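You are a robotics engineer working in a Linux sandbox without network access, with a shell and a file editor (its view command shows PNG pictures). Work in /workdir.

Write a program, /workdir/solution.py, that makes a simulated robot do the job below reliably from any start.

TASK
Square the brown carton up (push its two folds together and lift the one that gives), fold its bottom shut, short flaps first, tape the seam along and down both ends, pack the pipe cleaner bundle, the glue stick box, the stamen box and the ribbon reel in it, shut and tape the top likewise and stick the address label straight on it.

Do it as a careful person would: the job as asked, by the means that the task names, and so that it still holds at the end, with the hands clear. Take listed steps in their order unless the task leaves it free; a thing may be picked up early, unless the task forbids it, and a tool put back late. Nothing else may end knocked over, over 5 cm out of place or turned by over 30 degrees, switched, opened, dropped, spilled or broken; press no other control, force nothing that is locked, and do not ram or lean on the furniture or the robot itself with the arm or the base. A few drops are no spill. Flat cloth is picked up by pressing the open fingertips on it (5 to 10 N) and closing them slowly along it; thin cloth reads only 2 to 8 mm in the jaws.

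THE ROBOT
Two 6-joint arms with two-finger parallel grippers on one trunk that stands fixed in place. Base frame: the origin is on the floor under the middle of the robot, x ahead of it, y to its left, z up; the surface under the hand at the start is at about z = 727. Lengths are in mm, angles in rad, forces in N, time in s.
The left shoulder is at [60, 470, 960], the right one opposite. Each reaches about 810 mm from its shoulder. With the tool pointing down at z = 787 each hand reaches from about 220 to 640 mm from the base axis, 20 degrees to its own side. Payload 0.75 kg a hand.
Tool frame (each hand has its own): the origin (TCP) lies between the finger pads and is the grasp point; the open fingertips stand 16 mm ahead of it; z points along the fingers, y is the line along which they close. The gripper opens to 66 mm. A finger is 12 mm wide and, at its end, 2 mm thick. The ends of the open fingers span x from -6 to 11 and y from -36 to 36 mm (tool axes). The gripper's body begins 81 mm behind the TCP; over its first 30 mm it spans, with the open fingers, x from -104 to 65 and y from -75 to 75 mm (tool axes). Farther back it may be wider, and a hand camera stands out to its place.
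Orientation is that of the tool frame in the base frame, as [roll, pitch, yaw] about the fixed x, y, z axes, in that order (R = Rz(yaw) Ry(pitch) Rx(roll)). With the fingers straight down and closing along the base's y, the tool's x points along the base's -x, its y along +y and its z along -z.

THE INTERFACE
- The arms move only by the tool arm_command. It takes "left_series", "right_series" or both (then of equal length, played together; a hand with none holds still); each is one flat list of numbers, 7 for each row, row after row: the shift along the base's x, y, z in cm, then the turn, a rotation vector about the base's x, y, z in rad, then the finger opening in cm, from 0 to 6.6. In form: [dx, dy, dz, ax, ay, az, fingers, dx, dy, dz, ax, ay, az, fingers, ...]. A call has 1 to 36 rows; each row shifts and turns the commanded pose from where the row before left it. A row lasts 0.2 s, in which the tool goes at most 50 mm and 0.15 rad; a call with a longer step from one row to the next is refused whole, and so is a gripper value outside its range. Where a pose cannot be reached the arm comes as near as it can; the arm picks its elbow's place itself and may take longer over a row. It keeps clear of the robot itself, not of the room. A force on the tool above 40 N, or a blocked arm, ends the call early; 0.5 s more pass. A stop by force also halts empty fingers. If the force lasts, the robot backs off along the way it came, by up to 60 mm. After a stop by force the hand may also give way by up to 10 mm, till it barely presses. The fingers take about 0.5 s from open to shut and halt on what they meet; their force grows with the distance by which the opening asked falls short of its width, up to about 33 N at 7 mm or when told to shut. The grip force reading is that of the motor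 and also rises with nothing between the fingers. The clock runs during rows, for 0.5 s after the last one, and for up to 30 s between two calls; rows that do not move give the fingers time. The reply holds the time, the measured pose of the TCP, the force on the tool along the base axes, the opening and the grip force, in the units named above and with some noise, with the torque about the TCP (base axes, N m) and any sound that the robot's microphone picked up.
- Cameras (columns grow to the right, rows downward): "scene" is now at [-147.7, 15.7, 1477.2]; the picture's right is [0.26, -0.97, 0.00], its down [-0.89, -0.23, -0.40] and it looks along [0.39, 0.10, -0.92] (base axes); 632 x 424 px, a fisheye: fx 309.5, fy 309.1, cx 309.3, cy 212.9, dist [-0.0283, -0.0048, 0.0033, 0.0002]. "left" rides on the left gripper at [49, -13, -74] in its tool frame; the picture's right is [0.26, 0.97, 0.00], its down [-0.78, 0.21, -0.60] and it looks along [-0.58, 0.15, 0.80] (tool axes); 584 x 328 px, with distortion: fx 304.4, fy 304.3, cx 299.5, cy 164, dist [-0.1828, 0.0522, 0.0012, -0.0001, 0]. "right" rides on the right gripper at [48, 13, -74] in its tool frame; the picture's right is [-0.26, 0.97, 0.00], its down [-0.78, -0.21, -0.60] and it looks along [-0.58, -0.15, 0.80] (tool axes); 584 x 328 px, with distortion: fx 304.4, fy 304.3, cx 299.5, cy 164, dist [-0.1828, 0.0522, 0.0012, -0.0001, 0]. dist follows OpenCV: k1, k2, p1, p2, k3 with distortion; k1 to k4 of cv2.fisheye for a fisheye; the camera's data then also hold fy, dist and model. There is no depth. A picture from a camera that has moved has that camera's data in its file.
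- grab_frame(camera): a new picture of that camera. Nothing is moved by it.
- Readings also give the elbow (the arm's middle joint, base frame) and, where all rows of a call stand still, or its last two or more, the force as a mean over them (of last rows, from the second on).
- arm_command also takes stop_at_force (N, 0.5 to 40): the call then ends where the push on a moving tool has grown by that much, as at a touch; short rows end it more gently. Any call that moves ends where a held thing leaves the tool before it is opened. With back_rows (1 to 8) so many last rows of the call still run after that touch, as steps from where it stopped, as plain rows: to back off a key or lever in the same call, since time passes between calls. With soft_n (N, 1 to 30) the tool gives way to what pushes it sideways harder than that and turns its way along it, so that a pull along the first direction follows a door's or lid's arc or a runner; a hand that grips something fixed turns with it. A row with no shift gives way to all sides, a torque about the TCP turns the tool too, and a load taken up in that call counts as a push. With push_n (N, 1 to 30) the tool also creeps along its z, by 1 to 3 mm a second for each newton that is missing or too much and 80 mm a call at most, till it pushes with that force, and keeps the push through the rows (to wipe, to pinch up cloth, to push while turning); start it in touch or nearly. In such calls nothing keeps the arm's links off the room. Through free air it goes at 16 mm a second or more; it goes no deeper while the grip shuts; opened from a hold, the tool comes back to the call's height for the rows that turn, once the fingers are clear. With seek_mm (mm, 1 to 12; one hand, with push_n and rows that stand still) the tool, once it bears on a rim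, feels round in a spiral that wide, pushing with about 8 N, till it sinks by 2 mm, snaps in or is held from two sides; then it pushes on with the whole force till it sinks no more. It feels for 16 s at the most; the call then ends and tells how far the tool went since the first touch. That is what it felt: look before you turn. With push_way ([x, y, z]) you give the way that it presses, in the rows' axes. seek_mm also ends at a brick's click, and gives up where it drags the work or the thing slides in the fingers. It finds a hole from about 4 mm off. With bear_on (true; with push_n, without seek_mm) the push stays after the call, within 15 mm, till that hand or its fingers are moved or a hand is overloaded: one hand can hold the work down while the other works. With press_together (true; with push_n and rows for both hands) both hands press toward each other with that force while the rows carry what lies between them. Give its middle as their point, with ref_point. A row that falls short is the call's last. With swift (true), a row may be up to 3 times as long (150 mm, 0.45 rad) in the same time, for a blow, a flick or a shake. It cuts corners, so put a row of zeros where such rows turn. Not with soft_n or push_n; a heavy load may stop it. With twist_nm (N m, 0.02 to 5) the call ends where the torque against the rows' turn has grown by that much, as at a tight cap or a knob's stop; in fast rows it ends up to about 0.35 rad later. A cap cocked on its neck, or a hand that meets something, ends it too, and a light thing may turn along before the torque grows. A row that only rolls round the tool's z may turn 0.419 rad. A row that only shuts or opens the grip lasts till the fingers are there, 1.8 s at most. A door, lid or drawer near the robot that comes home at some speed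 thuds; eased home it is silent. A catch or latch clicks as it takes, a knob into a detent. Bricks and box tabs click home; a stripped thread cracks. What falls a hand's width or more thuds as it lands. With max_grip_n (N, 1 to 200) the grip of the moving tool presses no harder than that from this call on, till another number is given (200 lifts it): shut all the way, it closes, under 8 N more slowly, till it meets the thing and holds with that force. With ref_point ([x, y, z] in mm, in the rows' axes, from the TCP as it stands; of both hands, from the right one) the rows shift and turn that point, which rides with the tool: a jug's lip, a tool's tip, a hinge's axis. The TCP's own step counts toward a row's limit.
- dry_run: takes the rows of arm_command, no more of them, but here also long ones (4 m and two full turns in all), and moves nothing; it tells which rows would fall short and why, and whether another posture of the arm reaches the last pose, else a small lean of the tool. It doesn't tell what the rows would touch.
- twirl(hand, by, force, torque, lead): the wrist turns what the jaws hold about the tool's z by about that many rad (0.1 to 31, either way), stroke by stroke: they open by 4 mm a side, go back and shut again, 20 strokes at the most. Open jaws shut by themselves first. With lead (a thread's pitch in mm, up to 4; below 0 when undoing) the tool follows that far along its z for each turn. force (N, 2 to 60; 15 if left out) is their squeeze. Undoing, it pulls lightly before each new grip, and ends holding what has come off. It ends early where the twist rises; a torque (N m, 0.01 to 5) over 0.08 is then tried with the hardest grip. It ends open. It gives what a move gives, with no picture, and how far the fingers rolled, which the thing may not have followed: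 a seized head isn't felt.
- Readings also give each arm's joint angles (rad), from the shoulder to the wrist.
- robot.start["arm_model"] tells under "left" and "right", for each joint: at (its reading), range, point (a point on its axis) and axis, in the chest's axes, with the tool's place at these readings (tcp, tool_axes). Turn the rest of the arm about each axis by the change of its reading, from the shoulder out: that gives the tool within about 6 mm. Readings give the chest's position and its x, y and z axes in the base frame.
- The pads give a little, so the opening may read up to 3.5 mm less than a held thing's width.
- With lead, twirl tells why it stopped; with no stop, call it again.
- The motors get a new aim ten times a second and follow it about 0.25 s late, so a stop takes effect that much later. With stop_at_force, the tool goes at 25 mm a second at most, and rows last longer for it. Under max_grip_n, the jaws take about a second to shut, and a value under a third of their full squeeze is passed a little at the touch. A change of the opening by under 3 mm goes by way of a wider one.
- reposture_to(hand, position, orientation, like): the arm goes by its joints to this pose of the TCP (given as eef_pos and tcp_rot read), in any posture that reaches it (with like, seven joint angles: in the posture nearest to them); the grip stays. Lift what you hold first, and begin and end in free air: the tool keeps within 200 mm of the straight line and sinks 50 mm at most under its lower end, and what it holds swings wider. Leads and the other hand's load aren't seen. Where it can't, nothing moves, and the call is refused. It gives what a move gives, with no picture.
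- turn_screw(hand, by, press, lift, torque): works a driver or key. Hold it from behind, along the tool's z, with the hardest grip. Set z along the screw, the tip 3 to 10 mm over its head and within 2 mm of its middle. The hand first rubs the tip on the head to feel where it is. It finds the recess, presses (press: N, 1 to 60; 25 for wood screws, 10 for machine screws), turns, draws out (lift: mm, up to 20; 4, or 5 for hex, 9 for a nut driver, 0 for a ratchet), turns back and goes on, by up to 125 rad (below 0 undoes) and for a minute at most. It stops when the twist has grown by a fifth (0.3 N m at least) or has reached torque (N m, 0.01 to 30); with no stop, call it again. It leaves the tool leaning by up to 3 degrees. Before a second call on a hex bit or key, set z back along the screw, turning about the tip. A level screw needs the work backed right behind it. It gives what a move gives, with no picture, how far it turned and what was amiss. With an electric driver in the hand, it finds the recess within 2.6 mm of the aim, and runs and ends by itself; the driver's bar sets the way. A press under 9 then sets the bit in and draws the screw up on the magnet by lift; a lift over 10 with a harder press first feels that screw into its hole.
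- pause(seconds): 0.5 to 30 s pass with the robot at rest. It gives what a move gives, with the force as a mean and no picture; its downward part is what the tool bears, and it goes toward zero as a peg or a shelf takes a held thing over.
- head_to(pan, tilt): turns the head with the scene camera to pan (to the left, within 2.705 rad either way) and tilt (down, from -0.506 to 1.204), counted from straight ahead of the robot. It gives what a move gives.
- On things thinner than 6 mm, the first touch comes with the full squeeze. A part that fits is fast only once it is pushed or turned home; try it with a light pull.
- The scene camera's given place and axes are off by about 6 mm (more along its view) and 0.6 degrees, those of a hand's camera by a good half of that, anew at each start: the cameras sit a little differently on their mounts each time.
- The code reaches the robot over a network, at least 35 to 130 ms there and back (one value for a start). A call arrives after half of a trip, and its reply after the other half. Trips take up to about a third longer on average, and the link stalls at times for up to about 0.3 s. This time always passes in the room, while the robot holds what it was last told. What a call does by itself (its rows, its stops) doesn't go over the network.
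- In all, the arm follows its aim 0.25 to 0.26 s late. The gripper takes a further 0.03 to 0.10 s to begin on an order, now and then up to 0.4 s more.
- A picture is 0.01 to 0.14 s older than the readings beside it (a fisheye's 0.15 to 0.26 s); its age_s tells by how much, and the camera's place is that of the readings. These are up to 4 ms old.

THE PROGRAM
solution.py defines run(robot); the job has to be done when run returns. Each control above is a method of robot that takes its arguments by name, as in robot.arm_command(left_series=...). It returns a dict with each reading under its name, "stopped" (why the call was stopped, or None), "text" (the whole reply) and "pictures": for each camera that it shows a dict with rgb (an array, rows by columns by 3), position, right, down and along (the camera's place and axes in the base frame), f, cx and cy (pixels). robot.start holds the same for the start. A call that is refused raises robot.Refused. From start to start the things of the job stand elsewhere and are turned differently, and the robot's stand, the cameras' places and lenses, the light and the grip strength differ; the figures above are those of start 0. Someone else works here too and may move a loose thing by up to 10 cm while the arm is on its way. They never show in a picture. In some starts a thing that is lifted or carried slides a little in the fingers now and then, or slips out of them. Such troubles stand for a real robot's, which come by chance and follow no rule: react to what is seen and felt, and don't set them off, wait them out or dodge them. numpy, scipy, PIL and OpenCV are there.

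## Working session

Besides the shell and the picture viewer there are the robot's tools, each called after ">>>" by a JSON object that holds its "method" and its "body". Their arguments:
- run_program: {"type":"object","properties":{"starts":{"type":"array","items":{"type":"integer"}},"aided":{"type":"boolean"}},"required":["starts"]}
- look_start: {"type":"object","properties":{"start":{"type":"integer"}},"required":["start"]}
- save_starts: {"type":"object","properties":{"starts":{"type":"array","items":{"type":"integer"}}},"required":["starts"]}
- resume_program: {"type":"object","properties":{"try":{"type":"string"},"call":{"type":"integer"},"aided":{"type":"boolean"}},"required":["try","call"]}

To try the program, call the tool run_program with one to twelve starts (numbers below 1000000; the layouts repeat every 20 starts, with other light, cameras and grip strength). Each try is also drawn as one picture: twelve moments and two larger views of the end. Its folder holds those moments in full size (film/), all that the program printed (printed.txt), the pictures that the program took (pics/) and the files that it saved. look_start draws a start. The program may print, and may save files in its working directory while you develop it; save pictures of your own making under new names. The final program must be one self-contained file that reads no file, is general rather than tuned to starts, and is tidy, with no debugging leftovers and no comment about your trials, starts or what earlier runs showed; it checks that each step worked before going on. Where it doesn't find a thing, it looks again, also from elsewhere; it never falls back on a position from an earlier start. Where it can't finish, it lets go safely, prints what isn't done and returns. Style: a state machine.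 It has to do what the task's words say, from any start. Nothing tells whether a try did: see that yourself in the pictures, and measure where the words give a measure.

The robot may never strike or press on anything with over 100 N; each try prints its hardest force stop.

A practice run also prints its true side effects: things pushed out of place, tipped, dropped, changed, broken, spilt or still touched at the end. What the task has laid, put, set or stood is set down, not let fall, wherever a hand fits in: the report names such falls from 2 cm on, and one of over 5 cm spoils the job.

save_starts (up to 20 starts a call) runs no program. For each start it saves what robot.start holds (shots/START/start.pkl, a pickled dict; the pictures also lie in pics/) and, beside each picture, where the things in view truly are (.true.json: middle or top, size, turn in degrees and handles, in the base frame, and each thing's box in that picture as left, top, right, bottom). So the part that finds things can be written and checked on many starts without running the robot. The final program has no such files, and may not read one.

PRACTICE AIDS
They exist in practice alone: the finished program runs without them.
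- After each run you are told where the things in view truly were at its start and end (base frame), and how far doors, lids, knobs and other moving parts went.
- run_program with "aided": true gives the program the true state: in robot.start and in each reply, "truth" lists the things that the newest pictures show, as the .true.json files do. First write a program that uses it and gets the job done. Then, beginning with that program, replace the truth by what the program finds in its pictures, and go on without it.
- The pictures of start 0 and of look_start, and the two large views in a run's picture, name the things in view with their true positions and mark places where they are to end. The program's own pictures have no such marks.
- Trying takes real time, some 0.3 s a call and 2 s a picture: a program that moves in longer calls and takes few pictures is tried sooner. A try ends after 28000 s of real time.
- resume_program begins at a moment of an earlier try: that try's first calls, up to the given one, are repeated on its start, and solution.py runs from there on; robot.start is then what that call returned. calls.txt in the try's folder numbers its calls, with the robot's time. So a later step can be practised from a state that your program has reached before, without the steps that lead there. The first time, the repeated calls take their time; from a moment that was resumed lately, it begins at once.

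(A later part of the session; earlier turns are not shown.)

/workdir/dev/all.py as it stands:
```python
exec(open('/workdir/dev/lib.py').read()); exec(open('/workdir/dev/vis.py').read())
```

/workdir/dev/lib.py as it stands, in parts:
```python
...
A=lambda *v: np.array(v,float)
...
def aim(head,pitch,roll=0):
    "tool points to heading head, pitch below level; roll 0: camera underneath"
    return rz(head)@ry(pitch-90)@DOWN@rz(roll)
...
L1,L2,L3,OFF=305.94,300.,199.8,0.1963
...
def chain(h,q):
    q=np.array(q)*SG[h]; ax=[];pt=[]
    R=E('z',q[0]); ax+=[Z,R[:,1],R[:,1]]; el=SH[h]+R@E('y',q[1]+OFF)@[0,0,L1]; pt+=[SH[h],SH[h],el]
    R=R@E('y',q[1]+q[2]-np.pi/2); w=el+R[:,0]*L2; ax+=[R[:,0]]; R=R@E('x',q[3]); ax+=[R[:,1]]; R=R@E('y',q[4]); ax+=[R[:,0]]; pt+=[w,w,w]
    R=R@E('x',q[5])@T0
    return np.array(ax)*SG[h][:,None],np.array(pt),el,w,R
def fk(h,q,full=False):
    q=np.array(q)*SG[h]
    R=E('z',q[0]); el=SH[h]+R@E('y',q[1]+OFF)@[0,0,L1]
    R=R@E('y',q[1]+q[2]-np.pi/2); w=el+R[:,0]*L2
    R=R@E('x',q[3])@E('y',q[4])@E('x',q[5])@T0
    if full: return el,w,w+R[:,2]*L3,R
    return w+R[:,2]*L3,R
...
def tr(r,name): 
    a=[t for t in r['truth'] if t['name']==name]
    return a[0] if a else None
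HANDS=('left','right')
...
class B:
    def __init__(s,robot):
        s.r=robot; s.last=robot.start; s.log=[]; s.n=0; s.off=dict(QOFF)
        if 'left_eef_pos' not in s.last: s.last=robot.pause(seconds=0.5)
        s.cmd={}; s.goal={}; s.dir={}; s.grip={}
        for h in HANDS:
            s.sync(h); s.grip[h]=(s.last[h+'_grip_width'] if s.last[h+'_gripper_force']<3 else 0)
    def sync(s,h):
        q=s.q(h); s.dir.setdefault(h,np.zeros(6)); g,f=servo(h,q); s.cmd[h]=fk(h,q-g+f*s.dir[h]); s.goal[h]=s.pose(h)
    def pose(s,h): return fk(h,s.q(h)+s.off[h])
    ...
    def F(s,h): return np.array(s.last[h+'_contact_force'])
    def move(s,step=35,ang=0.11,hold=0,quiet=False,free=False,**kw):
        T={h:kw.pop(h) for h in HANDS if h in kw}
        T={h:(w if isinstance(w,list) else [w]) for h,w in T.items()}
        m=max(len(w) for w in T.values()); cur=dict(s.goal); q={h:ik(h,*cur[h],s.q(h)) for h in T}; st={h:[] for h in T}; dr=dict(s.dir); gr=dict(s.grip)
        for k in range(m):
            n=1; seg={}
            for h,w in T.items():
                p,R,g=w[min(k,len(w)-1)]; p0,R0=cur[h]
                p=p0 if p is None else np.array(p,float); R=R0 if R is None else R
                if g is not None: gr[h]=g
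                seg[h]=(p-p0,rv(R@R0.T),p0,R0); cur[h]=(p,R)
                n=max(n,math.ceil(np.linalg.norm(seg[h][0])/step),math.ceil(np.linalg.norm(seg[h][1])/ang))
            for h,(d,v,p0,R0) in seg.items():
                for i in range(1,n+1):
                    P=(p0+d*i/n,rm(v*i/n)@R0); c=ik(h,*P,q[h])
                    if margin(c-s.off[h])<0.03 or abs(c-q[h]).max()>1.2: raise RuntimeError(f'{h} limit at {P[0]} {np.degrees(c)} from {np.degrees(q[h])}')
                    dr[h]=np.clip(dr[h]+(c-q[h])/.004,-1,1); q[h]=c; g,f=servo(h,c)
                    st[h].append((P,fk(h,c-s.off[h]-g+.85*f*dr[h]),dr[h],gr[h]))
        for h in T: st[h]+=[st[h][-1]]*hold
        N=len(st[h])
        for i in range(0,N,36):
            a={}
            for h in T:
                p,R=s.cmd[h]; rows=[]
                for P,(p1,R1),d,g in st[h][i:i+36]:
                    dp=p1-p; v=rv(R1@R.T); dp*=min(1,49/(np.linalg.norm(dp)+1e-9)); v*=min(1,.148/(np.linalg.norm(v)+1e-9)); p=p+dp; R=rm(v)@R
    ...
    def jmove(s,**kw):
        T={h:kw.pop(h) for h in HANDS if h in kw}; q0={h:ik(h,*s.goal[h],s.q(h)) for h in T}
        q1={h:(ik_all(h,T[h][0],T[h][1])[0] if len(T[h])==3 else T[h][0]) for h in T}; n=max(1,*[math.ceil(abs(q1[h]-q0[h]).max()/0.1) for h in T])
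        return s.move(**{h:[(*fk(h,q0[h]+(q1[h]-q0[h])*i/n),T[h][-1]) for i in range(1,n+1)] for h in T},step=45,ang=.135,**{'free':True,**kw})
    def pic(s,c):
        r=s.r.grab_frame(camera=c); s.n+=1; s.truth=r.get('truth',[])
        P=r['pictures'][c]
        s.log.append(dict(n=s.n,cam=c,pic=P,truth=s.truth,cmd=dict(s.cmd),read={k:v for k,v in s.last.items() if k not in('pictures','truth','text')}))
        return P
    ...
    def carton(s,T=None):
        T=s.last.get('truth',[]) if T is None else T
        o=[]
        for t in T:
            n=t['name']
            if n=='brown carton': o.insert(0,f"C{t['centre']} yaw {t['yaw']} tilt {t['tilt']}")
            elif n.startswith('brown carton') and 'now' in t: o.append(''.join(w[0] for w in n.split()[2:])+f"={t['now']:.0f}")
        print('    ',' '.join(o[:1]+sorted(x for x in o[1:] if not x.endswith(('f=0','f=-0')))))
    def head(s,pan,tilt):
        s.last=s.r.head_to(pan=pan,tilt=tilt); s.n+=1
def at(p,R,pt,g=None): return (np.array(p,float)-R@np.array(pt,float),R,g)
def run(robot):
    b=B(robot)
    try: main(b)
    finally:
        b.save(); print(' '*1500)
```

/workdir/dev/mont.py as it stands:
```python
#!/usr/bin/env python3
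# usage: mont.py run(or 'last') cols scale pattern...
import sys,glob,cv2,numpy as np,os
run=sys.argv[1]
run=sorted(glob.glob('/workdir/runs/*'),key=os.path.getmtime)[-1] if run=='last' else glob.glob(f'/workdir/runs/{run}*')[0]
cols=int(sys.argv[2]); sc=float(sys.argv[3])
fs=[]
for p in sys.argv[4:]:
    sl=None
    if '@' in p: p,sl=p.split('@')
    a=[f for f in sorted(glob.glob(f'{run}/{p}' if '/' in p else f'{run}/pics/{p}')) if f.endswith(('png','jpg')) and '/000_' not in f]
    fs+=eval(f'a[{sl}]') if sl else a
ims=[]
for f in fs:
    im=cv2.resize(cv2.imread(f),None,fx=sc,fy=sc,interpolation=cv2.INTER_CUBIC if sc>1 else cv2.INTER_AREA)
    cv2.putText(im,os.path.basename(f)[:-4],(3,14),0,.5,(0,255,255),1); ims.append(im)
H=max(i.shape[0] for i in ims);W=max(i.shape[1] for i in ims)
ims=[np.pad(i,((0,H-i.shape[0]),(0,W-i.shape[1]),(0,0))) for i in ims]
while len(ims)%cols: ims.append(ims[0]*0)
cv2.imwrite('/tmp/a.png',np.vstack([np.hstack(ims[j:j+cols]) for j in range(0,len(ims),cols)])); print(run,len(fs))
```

View /tmp/a.png

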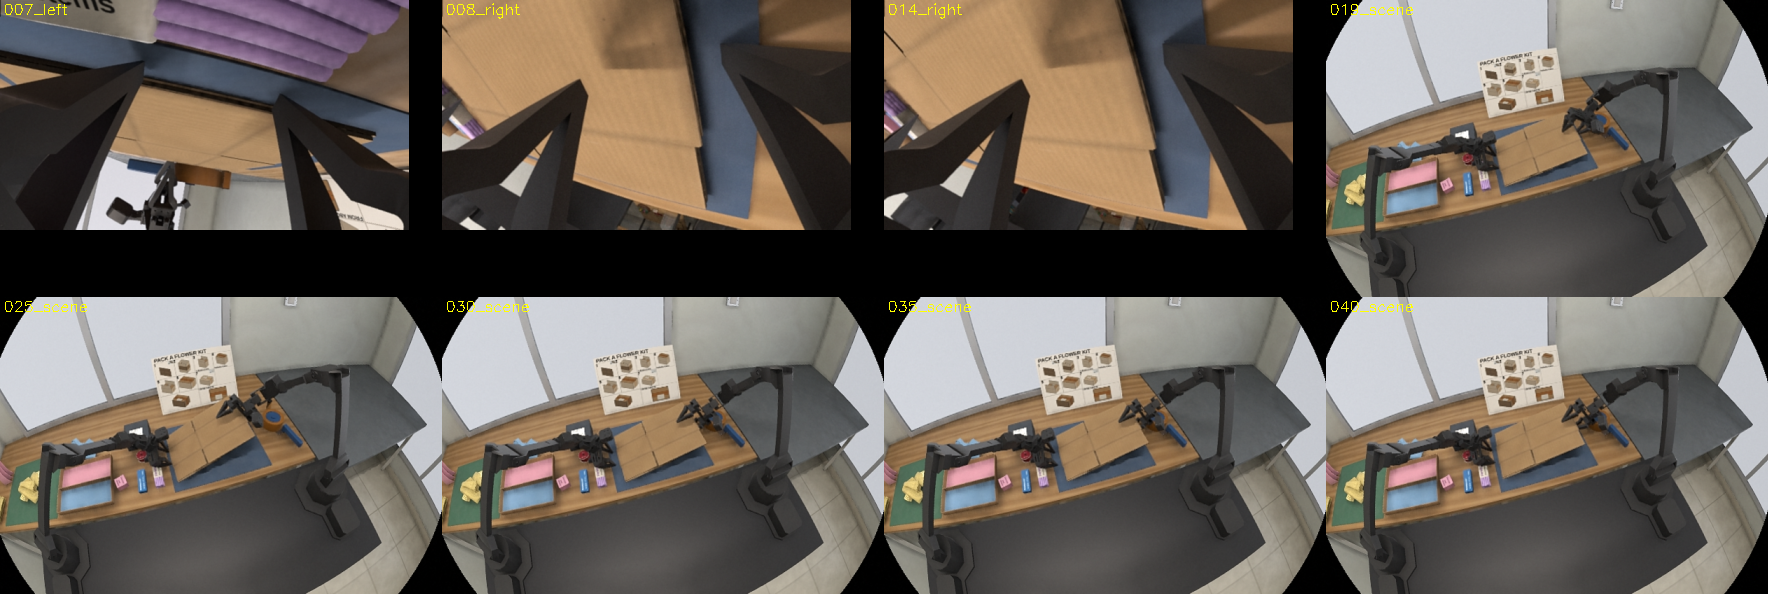

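```bash
cd /workdir
python3 - <<'E'
s=open('/workdir/dev/lib.py').read()
s=s.replace("QOFF={","""KP=A(43,265,227,78,37,10.4)
def yield_(h,q,F,pt=A(0,0,16)):
    ax,o,el,w,R=chain(h,q); p=w+R@(pt+[0,0,L3]); return np.cross(ax,p-o)@F/1000/KP
QOFF={""")
s=s.replace("s.cmd={}; s.goal={};","s.push={h:np.zeros(3) for h in HANDS}; s.cmd={}; s.goal={};")
s=s.replace("free=False,**kw):","free=False,push={},rows=1,**kw):")
s=s.replace("n=1; seg={}","n=rows; seg={}")
s=s.replace("st[h].append((P,fk(h,c-s.off[h]-g+.85*f*dr[h]),dr[h],gr[h]))","""F=s.push[h]+(push.get(h,s.push[h])-s.push[h])*(k+i/n)/m
                    st[h].append((P,fk(h,c-s.off[h]-g+.85*f*dr[h]+yield_(h,c,F)),dr[h],gr[h]))
        s.push.update(push)""")
s=s.replace("s.goal[h]=s.pose(h)","s.goal[h]=s.pose(h); s.push[h]=np.zeros(3)")
s=s.replace("""+f"={t['now']:.0f}")""","""+(f"={t['now']:.0f}" if 'flap' in n else f"={t['now']}"))""")
s=s.replace("print(' '*1500)","print(' '*1500+'.')")
open('/workdir/dev/lib.py','w').write(s)
E
sed -i "s/grep -v '^ \*\$'/grep -v '^ *\\\\.\\\\?\$'/" dev/pr; cat dev/pr
cat > dev/e1.py <<'E'
def ang(b):
    return max([t['now'] if 'back' not in t['name'] else 180-t['now'] for t in b.last['truth'] if t['name'].endswith('wall')])
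def main(b):
    b.head(-0.3,0.9)
    TL=(6,0,16); y0=0; x0=433
    for k,(pl,pr,zl,zr) in enumerate([(75,90,729,730),(68,90,728.5,730),(68,62,728.5,730)]):
        RL=aim(-90,pl); RR=aim(90,pr)
        b.jmove(left=at([x0,y0+22,775],RL,TL,66),right=at([x0,y0-382,775],RR,TL,66),quiet=True)
        b.move(left=at([x0,y0+22,745],RL,TL,66),right=at([x0,y0-382,745],RR,TL,66),free=True,quiet=True)
        b.move(left=at([x0,y0+22,zl],RL,TL,66),right=at([x0,y0-382,zr],RR,TL,66),step=5)
        b.move(left=at([x0,y0+11,zl],RL,TL,66),right=at([x0,y0-371,zr],RR,TL,66),step=5); b.carton()
        b.pic('left');b.pic('right')
        for F in(8,16,24,32):
            b.move(left=(None,None,66),right=(None,None,66),push={'left':-F*Y,'right':F*Y},rows=5); b.carton()
            if ang(b)>2.5: break
        for dz in(4,8,14):
            b.move(right=at([x0,y0-371,zr+dz],RR,TL,66),step=2); b.carton()
        b.move(left=(None,None,66),right=(None,None,66),push={'left':0*Y,'right':0*Y},rows=5); b.carton()
        b.pic('scene')
        if ang(b)>4: break
        b.move(left=at([x0,y0+22,735],RL,TL,66),right=at([x0,y0-385,735],RR,TL,66),step=5,quiet=True)
        t=tr(b.last,'brown carton'); x0,y0=t['centre'][0],t['centre'][1]+105
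        b.move(left=at([x0,y0+22,775],RL,TL,66),right=at([x0,y0-382,775],RR,TL,66),quiet=True)
E
cat dev/lib.py dev/e1.py > solution.py
```

```text
#!/bin/bash
d=$(ls -dt /workdir/runs/* | head -1); [ -n "$1" ] && d=$(ls -d /workdir/runs/$1* | head -1)
grep -v '^ *\.\?$' $d/printed.txt | cut -c1-${2:-260}
```

>>> {"method": "run_program", "body": {"starts": [16], "aided": true}}

```text
start 16: the program ran to its end; ended at 61 s after 51 calls; force stops 0; side effects: none; picture: runs/010_start16/film.png
truly, at the start (base frame, mm): brown carton middle [433.0, -105.0, 729.0], turned -90.0 degrees; pipe cleaner bundle middle [383.0, 82.0, 737.0], turned 0.0 degrees; brown carton inside top [388.0, -105.0, 805.0], turned -90.0 degrees; glue stick box middle [363.0, 155.0, 734.0], turned -2.0 degrees; stamen box middle [376.0, 247.0, 739.0], turned -163.0 degrees; ribbon reel middle [488.0, 140.0, 737.0], turned 92.0 degrees; address label middle [556.0, 145.0, 800.0], turned -90.0 degrees; brown carton front bottom flap middle [344.0, -105.0, 729.0], turned to 0.0 degrees (shut 90.0, open 0.0); brown carton back bottom flap middle [344.0, -255.0, 738.0], turned to 0.0 degrees (shut 90.0, open 0.0); brown carton left bottom flap middle [348.0, -75.0, 735.0], turned to 0.0 degrees (shut 90.0, open 0.0); brown carton back wall middle [433.0, -255.0, 738.0], turned to 178.0 degrees (shut 90.0, open 0.0); brown carton left wall middle [433.0, -75.0, 735.0], turned to 2.0 degrees (shut 90.0, open 0.0); brown carton front top flap middle [522.0, -105.0, 729.0], turned to 0.0 degrees (shut 90.0, open 0.0); brown carton back top flap middle [522.0, -255.0, 738.0], turned to 0.0 degrees (shut 90.0, open 0.0); brown carton left top flap middle [518.0, -75.0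, 735.0], turned to 0.0 degrees (shut 90.0, open 0.0); label feeder middle [594.0, 145.0, 762.0], turned -90.0 degrees
truly, at the end (base frame, mm): brown carton middle [458.0, -113.0, 729.0], turned -90.0 degrees; pipe cleaner bundle middle [383.0, 82.0, 737.0], turned 0.0 degrees; brown carton inside top [413.0, -113.0, 805.0], turned -90.0 degrees; glue stick box middle [363.0, 155.0, 734.0], turned -2.0 degrees; stamen box middle [376.0, 247.0, 739.0], turned -163.0 degrees; ribbon reel middle [488.0, 140.0, 737.0], turned 92.0 degrees; address label middle [556.0, 145.0, 800.0], turned -90.0 degrees; brown carton right wall middle [457.0, -294.0, 731.0], turned to 2.0 degrees (shut 90.0, open 0.0); brown carton left wall middle [458.0, -83.0, 735.0], turned to 2.0 degrees (shut 90.0, open 0.0); blue tape gun middle [462.0, -511.0, 754.0], turned 10.0 degrees; brown carton back wall middle [457.0, -263.0, 738.0], turned to 178.0 degrees (shut 90.0, open 0.0); brown carton right bottom flap middle [372.0, -293.0, 732.0], turned to 0.9 degrees (shut 90.0, open 0.0); brown carton right top flap middle [542.0, -294.0, 731.0], turned to 0.0 degrees (shut 90.0, open 0.0); brown carton left top flap middle [543.0, -84.0, 735.0], turned to 0.0 degrees (shut 90.0, open 0.0); brown carton left bottom flap middle [373.0, -83.0, 736.0], turned to -1.0 degrees (shut 90.0, open 0.0); brown carton back bottom flap middle [369.0, -263.0, 738.0], turned to -0.6 degrees (shut 90.0, open 0.0)
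truly, parts that move: brown carton front bottom flap turns from 90 (shut) to 0 (open) degrees: 0 at the start, 0 to 1.1 on the way, 0.2 at the end; brown carton back bottom flap turns from 90 (shut) to 0 (open) degrees: 0 at the start, -0.6 to 0 on the way, -0.6 at the end; brown carton left bottom flap turns from 90 (shut) to 0 (open) degrees: 0 at the start, -1 to 0 on the way, -1 at the end; brown carton back wall turns from 90 (shut) to 0 (open) degrees: 178 at the start, 176.5 to 178 on the way, 178 at the end; brown carton left wall turns from 90 (shut) to 0 (open) degrees: 2 at the start, 2 to 3.5 on the way, 2 at the end; brown carton front top flap turns from 90 (shut) to 0 (open) degrees: 0 at the start, 0 to 0.1 on the way, 0.1 at the end; brown carton back top flap turns from 90 (shut) to 0 (open) degrees: 0 at the start, 0 to 0 on the way, 0 at the end; brown carton left top flap turns from 90 (shut) to 0 (open) degrees: 0 at the start, 0 to 0 on the way, 0 at the end
 746.3] e [ 1.9 -1.2  0. ] [-0.3 -0.7  0.8] F [ 5 -4  3] w 66.1
#44 54s r [ 439.7 -375.4  748.5] e [-3.3 -0.3  0.7] [ 0.4  1.2 -0.2] F [ 2 -1 -1] w 66.1
     C[457.0, -114.0, 729.0] yaw -91.0 tilt 0 bbf=-1 bw=176.5 lbf=-1 lw=3.5 rw=3.5
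#45 55s r [ 443.1 -378.   751.9] e [-0.9 -0.8  1. ] [-0.  -0.1  0. ] F [ 4  0 -3] w 66.1
     C[458.0, -113.0, 729.0] yaw -90.0 tilt 0 bbf=-1 bw=178.0 lbf=-1 lw=2.0 rw=2.0
#46 56s r [ 440.  -377.8  754.8] e [-4.  -0.6 -0.1] [0.1 0.5 0.4] F [ 2  0 -4] w 66.1
     C[458.0, -113.0, 729.0] yaw -90.0 tilt 0 bbf=-1 bw=178.0 lbf=-1 lw=2.0 rw=2.0
#47 57s r [ 440.5 -377.   760.6] e [-3.5  0.2 -0.4] [0.1 0.4 0.4] F [ 2  0 -4] w 66.1
     C[458.0, -113.0, 729.0] yaw -90.0 tilt 0 bbf=-1 bw=178.0 lbf=-1 lw=2.0 rw=2.0
#48 59s l [440.4  -3.3 747.2] e [ 0.1 -0.1  0.9] [-0. -0.  0.] F [ 2 -4 -1] w 66.1
#48 59s r [ 440.2 -376.8  760.7] e [-3.8  0.4 -0.2] [0.1 0.5 0.5] F [ 1  0 -3] w 66.1
     C[458.0, -113.0, 729.0] yaw -90.0 tilt 0 bbf=-1 bw=178.0 lbf=-1 lw=2.0 rw=2.0
                                                                                                                                                                                                                                                                                                                                                                                                                                                                                                                                                                                                                                                                                                                                                                                                                                                                                                                                                                                                                                                                                                                                                                                                                                                                                                                                                                                                                                                                                                                                                            .
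```

```bash
cd /workdir; dev/pr; dev/mont.py last 3 0.9 '*'
```

```text
#4 8s l [432.6  20.7 746.6] e [-0.4  0.4  0.6] [-0.  -0.2  0.1] F [-3  4  5] w 66.1
#4 8s r [ 432.7 -376.2  746. ] e [-0.3 -0.2  0. ] [-0.2 -0.1 -0. ] F [1 0 2] w 66.1
#5 9s l [436.6  14.9 746.2] e [3.6 5.6 0.2] [0.2 0.2 1.1] F [-6  8  5] w 65.9
#5 9s r [ 431.8 -365.3  745.3] e [-1.2 -0.3 -0.7] [-0.1  0.1  0.2] F [-4 -1  2] w 66.1
     C[433.0, -105.0, 729.0] yaw -90.0 tilt 0 bw=178.0 lw=2.0
#8 11s l [436.6   9.9 745.8] e [ 3.6  0.6 -0.2] [-0.1 -0.7  0.2] F [ 2 13  7] w 66.1
#8 11s r [ 432.2 -361.5  744.9] e [-0.8  3.5 -1.1] [-0.1 -0.2  0.6] F [ -1 -13   2] w 66.1
     C[431.0, -101.0, 729.0] yaw -89.0 tilt 0 bw=178.0 lw=2.0 rw=2.0
   TEXT ['stopped in row 5 (left hand): the arm was blocked (hand on something outside); the commanded pose is now the measured one']
#9 13s l [440.    7.3 746.9] e [ 7.  -2.1  0.9] [-0.9 -1.6 -0. ] F [ 2 -1  0] w 66.1
#9 13s r [ 432.3 -363.2  744.9] e [-0.7  1.8 -1.1] [-0.4 -0.2  0.3] F [-1 -1  0] w 66.1
     C[434.0, -103.0, 729.0] yaw -90.0 tilt 0 bw=178.0 lw=2.0 rw=2.0
   TEXT ['stopped in row 5 (left hand): the arm was blocked (hand on something outside); the commanded pose is now the measured one']
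#10 14s l [445.9   3.9 748. ] e [ 5.9 -3.4  1.1] [-1.1 -2.  -0.4] F [ 2 -4  0] w 66.1
#10 14s r [ 435.8 -366.   744.9] e [ 3.5 -2.9  0. ] [-0.1 -0.8 -0.6] F [-2  0 -1] w 66.1
     C[440.0, -106.0, 729.0] yaw -90.0 tilt 0 bw=178.0 fbf=1 lw=2.0 rw=2.0
   TEXT ['stopped in row 5 (right hand): the arm was blocked (hand on something outside); the commanded pose is now the measured one']
#11 16s l [447.8  -0.1 749.9] e [ 1.8 -4.   1.9] [-0.2 -3.4 -5.2] F [ 3 -3 -1] w 66.1
#11 16s r [ 439.7 -367.   745.8] e [ 3.9 -0.9  0.9] [-0.2 -1.1  0.3] F [1 0 0] w 66.1
     C[442.0, -107.0, 729.0] yaw -90.0 tilt 0 bbf=-1 bw=178.0 fbf=1 lbf=-1 lw=2.0 rw=2.0
#12 18s r [ 431.6 -365.1  750.3] e [-1.4 -0.1  0.3] [-0.1  0.3 -0.3] F [ 0  0 -3] w 66.1
     C[441.0, -107.0, 729.0] yaw -91.0 tilt 0 bbf=-1 bw=178.0 fbf=1 lbf=-1 lw=2.0 rw=2.0
#13 18s r [ 432.  -364.3  754.6] e [-1.   0.7  0.6] [ 0.   0.2 -0.3] F [ 1  0 -3] w 66.1
     C[441.0, -107.0, 729.0] yaw -91.0 tilt 0 bbf=-1 bw=178.0 fbf=1 lbf=-1 lw=2.0 rw=2.0
#14 20s r [ 432.7 -364.1  761.1] e [-0.3  0.9  1.1] [ 0.1 -0.  -0.3] F [ 3  1 -3] w 66.1
     C[441.0, -107.0, 729.0] yaw -91.0 tilt 0 bbf=-1 bw=178.0 fbf=1 lbf=-1 lw=2.0 rw=2.0
#15 21s l [447.6   0.5 749.9] e [-0.2  0.6 -0. ] [0.  0.2 0.1] F [ 2 -2  1] w 65.9
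#15 21s r [ 433.  -364.   761.9] e [0.  1.  1.9] [ 0.1 -0.1 -0.3] F [ 3  0 -3] w 66.1
     C[441.0, -107.0, 729.0] yaw -91.0 tilt 0 bbf=-1 bw=178.0 fbf=1 lbf=-1 lw=2.0 rw=2.0
#21 27s l [440.1  21.4 746.7] e [-0.9  1.   1.1] [0.2 0.3 0. ] F [-4  6  4] w 65.9
#21 27s r [ 438.9 -378.7  744.4] e [-2.1 -0.7 -1.6] [ 0.1  0.5 -0.2] F [-4 -1  3] w 65.9
#22 28s l [439.    7.2 747.3] e [-2.  -2.3  1.7] [ 0.   0.1 -0.6] F [-5  4  2] w 66.1
#22 28s r [ 441.7 -367.   745.8] e [ 0.7 -0.  -0.2] [-0.  -0.3 -0.3] F [-3 -1  1] w 66.1
     C[441.0, -107.0, 729.0] yaw -91.0 tilt 0 bbf=-1 bw=178.0 fbf=1 lbf=-1 lw=2.0 rw=2.0
#25 30s l [439.2   5.7 747.1] e [-1.8 -3.8  1.5] [ 0.  -0.4 -0.5] F [-5 16  2] w 65.9
#25 30s r [ 442.2 -366.3  745.6] e [ 1.2  0.7 -0.4] [-0.1 -0.2 -0.3] F [ -2 -12   2] w 66.1
     C[441.0, -106.0, 730.0] yaw -90.0 tilt 1 bbf=-1 bw=178.0 fbf=1 lbf=-1 lw=2.0 rw=2.0
   TEXT ['stopped in row 5 (right hand): the arm was blocked (hand on something outside); the commanded pose is now the measured one']
#26 32s l [440.9   4.5 746.7] e [-0.1 -4.9  1.1] [-0.3 -0.8 -0.2] F [ 4 -4  3] w 66.1
#26 32s r [ 444.8 -366.9  746. ] e [ 3.8  0.1 -0. ] [-0.3 -0.8 -0.4] F [2 0 0] w 66.1
     C[443.0, -107.0, 730.0] yaw -90.0 tilt 1 bbf=-1 bw=178.0 fbf=1 lbf=-1 lw=2.0 rw=2.0
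   TEXT ['stopped in row 5 (left hand): the arm was blocked (hand on something outside); the commanded pose is now the measured one']
#27 34s l [444.5   2.8 747.6] e [ 3.6 -1.7  0.9] [-0.3 -2.1 -1. ] F [ 2 -2  0] w 66.1
#27 34s r [ 448.  -368.5  745.7] e [ 3.3 -1.6 -0.3] [-0.2 -1.   0.1] F [1 1 1] w 66.1
     C[447.0, -108.0, 729.0] yaw -90.0 tilt 0 bbf=-1 bw=178.0 fbf=1 lbf=-1 lw=2.0 rw=2.0
   TEXT ['stopped in row 5 (right hand): the arm was blocked (hand on something outside); the commanded pose is now the measured one']
#28 35s l [444.9  -0.7 749.2] e [ 0.4 -3.5  1.6] [-0.2 -2.7 -3.8] F [ 3 -4 -2] w 66.1
#28 35s r [ 450.9 -369.1  745.8] e [ 2.9 -0.6  0.1] [-0.2 -0.8  1. ] F [-2  0  2] w 66.1
     C[448.0, -109.0, 729.0] yaw -90.0 tilt 0 bbf=-1 bw=178.0 fbf=1 lbf=-1 lw=2.0 rw=2.0
#29 37s r [ 441.5 -366.8  752.8] e [0.5 0.2 2.8] [ 0.1 -0.4  0.5] F [ 4  0 -4] w 66.1
     C[444.0, -109.0, 729.0] yaw -90.0 tilt 0 bbf=-1 bw=178.0 fbf=1 lbf=-1 lw=2.0 rw=2.0
#30 38s r [ 441.5 -366.8  755.5] e [0.5 0.2 1.5] [ 0.1 -0.4  0.6] F [ 4  1 -2] w 66.1
     C[444.0, -109.0, 729.0] yaw -90.0 tilt 0 bbf=-1 bw=178.0 fbf=1 lbf=-1 lw=2.0 rw=2.0
#31 39s r [ 440.7 -367.   760.6] e [-0.3 -0.   0.6] [ 0.1 -0.3  0.6] F [ 4  1 -3] w 66.1
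     C[444.0, -109.0, 729.0] yaw -90.0 tilt 0 bbf=-1 bw=178.0 fbf=1 lbf=-1 lw=2.0 rw=2.0
#32 40s l [444.9  -0.5 750.1] e [-0.   0.2  1. ] [0.1 0.1 0.1] F [ 2 -2  0] w 65.9
#32 40s r [ 441.1 -366.9  761.4] e [0.1 0.1 1.4] [ 0.1 -0.4  0.6] F [ 2  0 -4] w 66.1
     C[444.0, -109.0, 729.0] yaw -90.0 tilt 0 bbf=-1 bw=178.0 fbf=1 lbf=-1 lw=2.0 rw=2.0
#38 48s l [443.9  20.4 745.8] e [-0.1  2.   0.3] [ 0.   0.2 -0. ] F [-5  7  4] w 66.1
#38 48s r [ 444.6 -389.   746.4] e [ 0.6 -0.8 -0.5] [ 0.   0.  -0.5] F [-3  1  2] w 66.1
#39 49s l [446.9  13.6 745.6] e [2.9 6.2 0. ] [0.2 0.2 0.2] F [-6 10  7] w 66.1
#39 49s r [ 446.4 -388.9  746.6] e [  2.4 -11.7  -0.3] [-0.1 -0.1 -1. ] F [-6 -6  8] w 66.1
     C[444.0, -109.0, 729.0] yaw -90.0 tilt 0 bbf=-1 bw=178.0 fbf=1 lbf=-1 lw=2.0 rw=2.0
#42 50s l [434.9  -1.  746.2] e [-9.1 -8.4  0.6] [-0.1  0.4  0.5] F [-4 14  5] w 65.9
#42 50s r [ 444.2 -374.7  747.6] e [0.2 2.5 0.6] [ 0.3  0.8 -0.9] F [ -2 -12   1] w 66.1
     C[451.0, -112.0, 729.0] yaw -91.0 tilt 0 bbf=-1 bw=178.0 fbf=1 lbf=-1 lw=2.0 rw=2.0
   TEXT ['stopped in row 5 (right hand): the arm was blocked (hand on something outside); the commanded pose is now the measured one']
#43 52s l [438.5  -2.  746.3] e [-5.5 -9.4  0.7] [-0.6 -0.1  1.2] F [ 4 -4  3] w 66.1
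#43 52s r [ 443.  -375.1  747.8] e [-1.   2.1  0.9] [ 0.4  1.2 -1. ] F [ 1 -1  0] w 66.1
     C[454.0, -112.0, 729.0] yaw -91.0 tilt 0 bbf=-1 bw=178.0 fbf=1 lbf=-1 lw=2.0 rw=2.0
   TEXT ['stopped in row 5 (right hand): the arm was blocked (hand on something outside); the commanded pose is now the measured one']
#44 54s l [440.3  -3.2 746.3] e [ 1.9 -1.2  0. ] [-0.3 -0.7  0.8] F [ 5 -4  3] w 66.1
#44 54s r [ 439.7 -375.4  748.5] e [-3.3 -0.3  0.7] [ 0.4  1.2 -0.2] F [ 2 -1 -1] w 66.1
     C[457.0, -114.0, 729.0] yaw -91.0 tilt 0 bbf=-1 bw=176.5 lbf=-1 lw=3.5 rw=3.5
#45 55s r [ 443.1 -378.   751.9] e [-0.9 -0.8  1. ] [-0.  -0.1  0. ] F [ 4  0 -3] w 66.1
     C[458.0, -113.0, 729.0] yaw -90.0 tilt 0 bbf=-1 bw=178.0 lbf=-1 lw=2.0 rw=2.0
#46 56s r [ 440.  -377.8  754.8] e [-4.  -0.6 -0.1] [0.1 0.5 0.4] F [ 2  0 -4] w 66.1
     C[458.0, -113.0, 729.0] yaw -90.0 tilt 0 bbf=-1 bw=178.0 lbf=-1 lw=2.0 rw=2.0
#47 57s r [ 440.5 -377.   760.6] e [-3.5  0.2 -0.4] [0.1 0.4 0.4] F [ 2  0 -4] w 66.1
     C[458.0, -113.0, 729.0] yaw -90.0 tilt 0 bbf=-1 bw=178.0 lbf=-1 lw=2.0 rw=2.0
#48 59s l [440.4  -3.3 747.2] e [ 0.1 -0.1  0.9] [-0. -0.  0.] F [ 2 -4 -1] w 66.1
#48 59s r [ 440.2 -376.8  760.7] e [-3.8  0.4 -0.2] [0.1 0.5 0.5] F [ 1  0 -3] w 66.1
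     C[458.0, -113.0, 729.0] yaw -90.0 tilt 0 bbf=-1 bw=178.0 lbf=-1 lw=2.0 rw=2.0
/workdir/runs/010_start16 9
```

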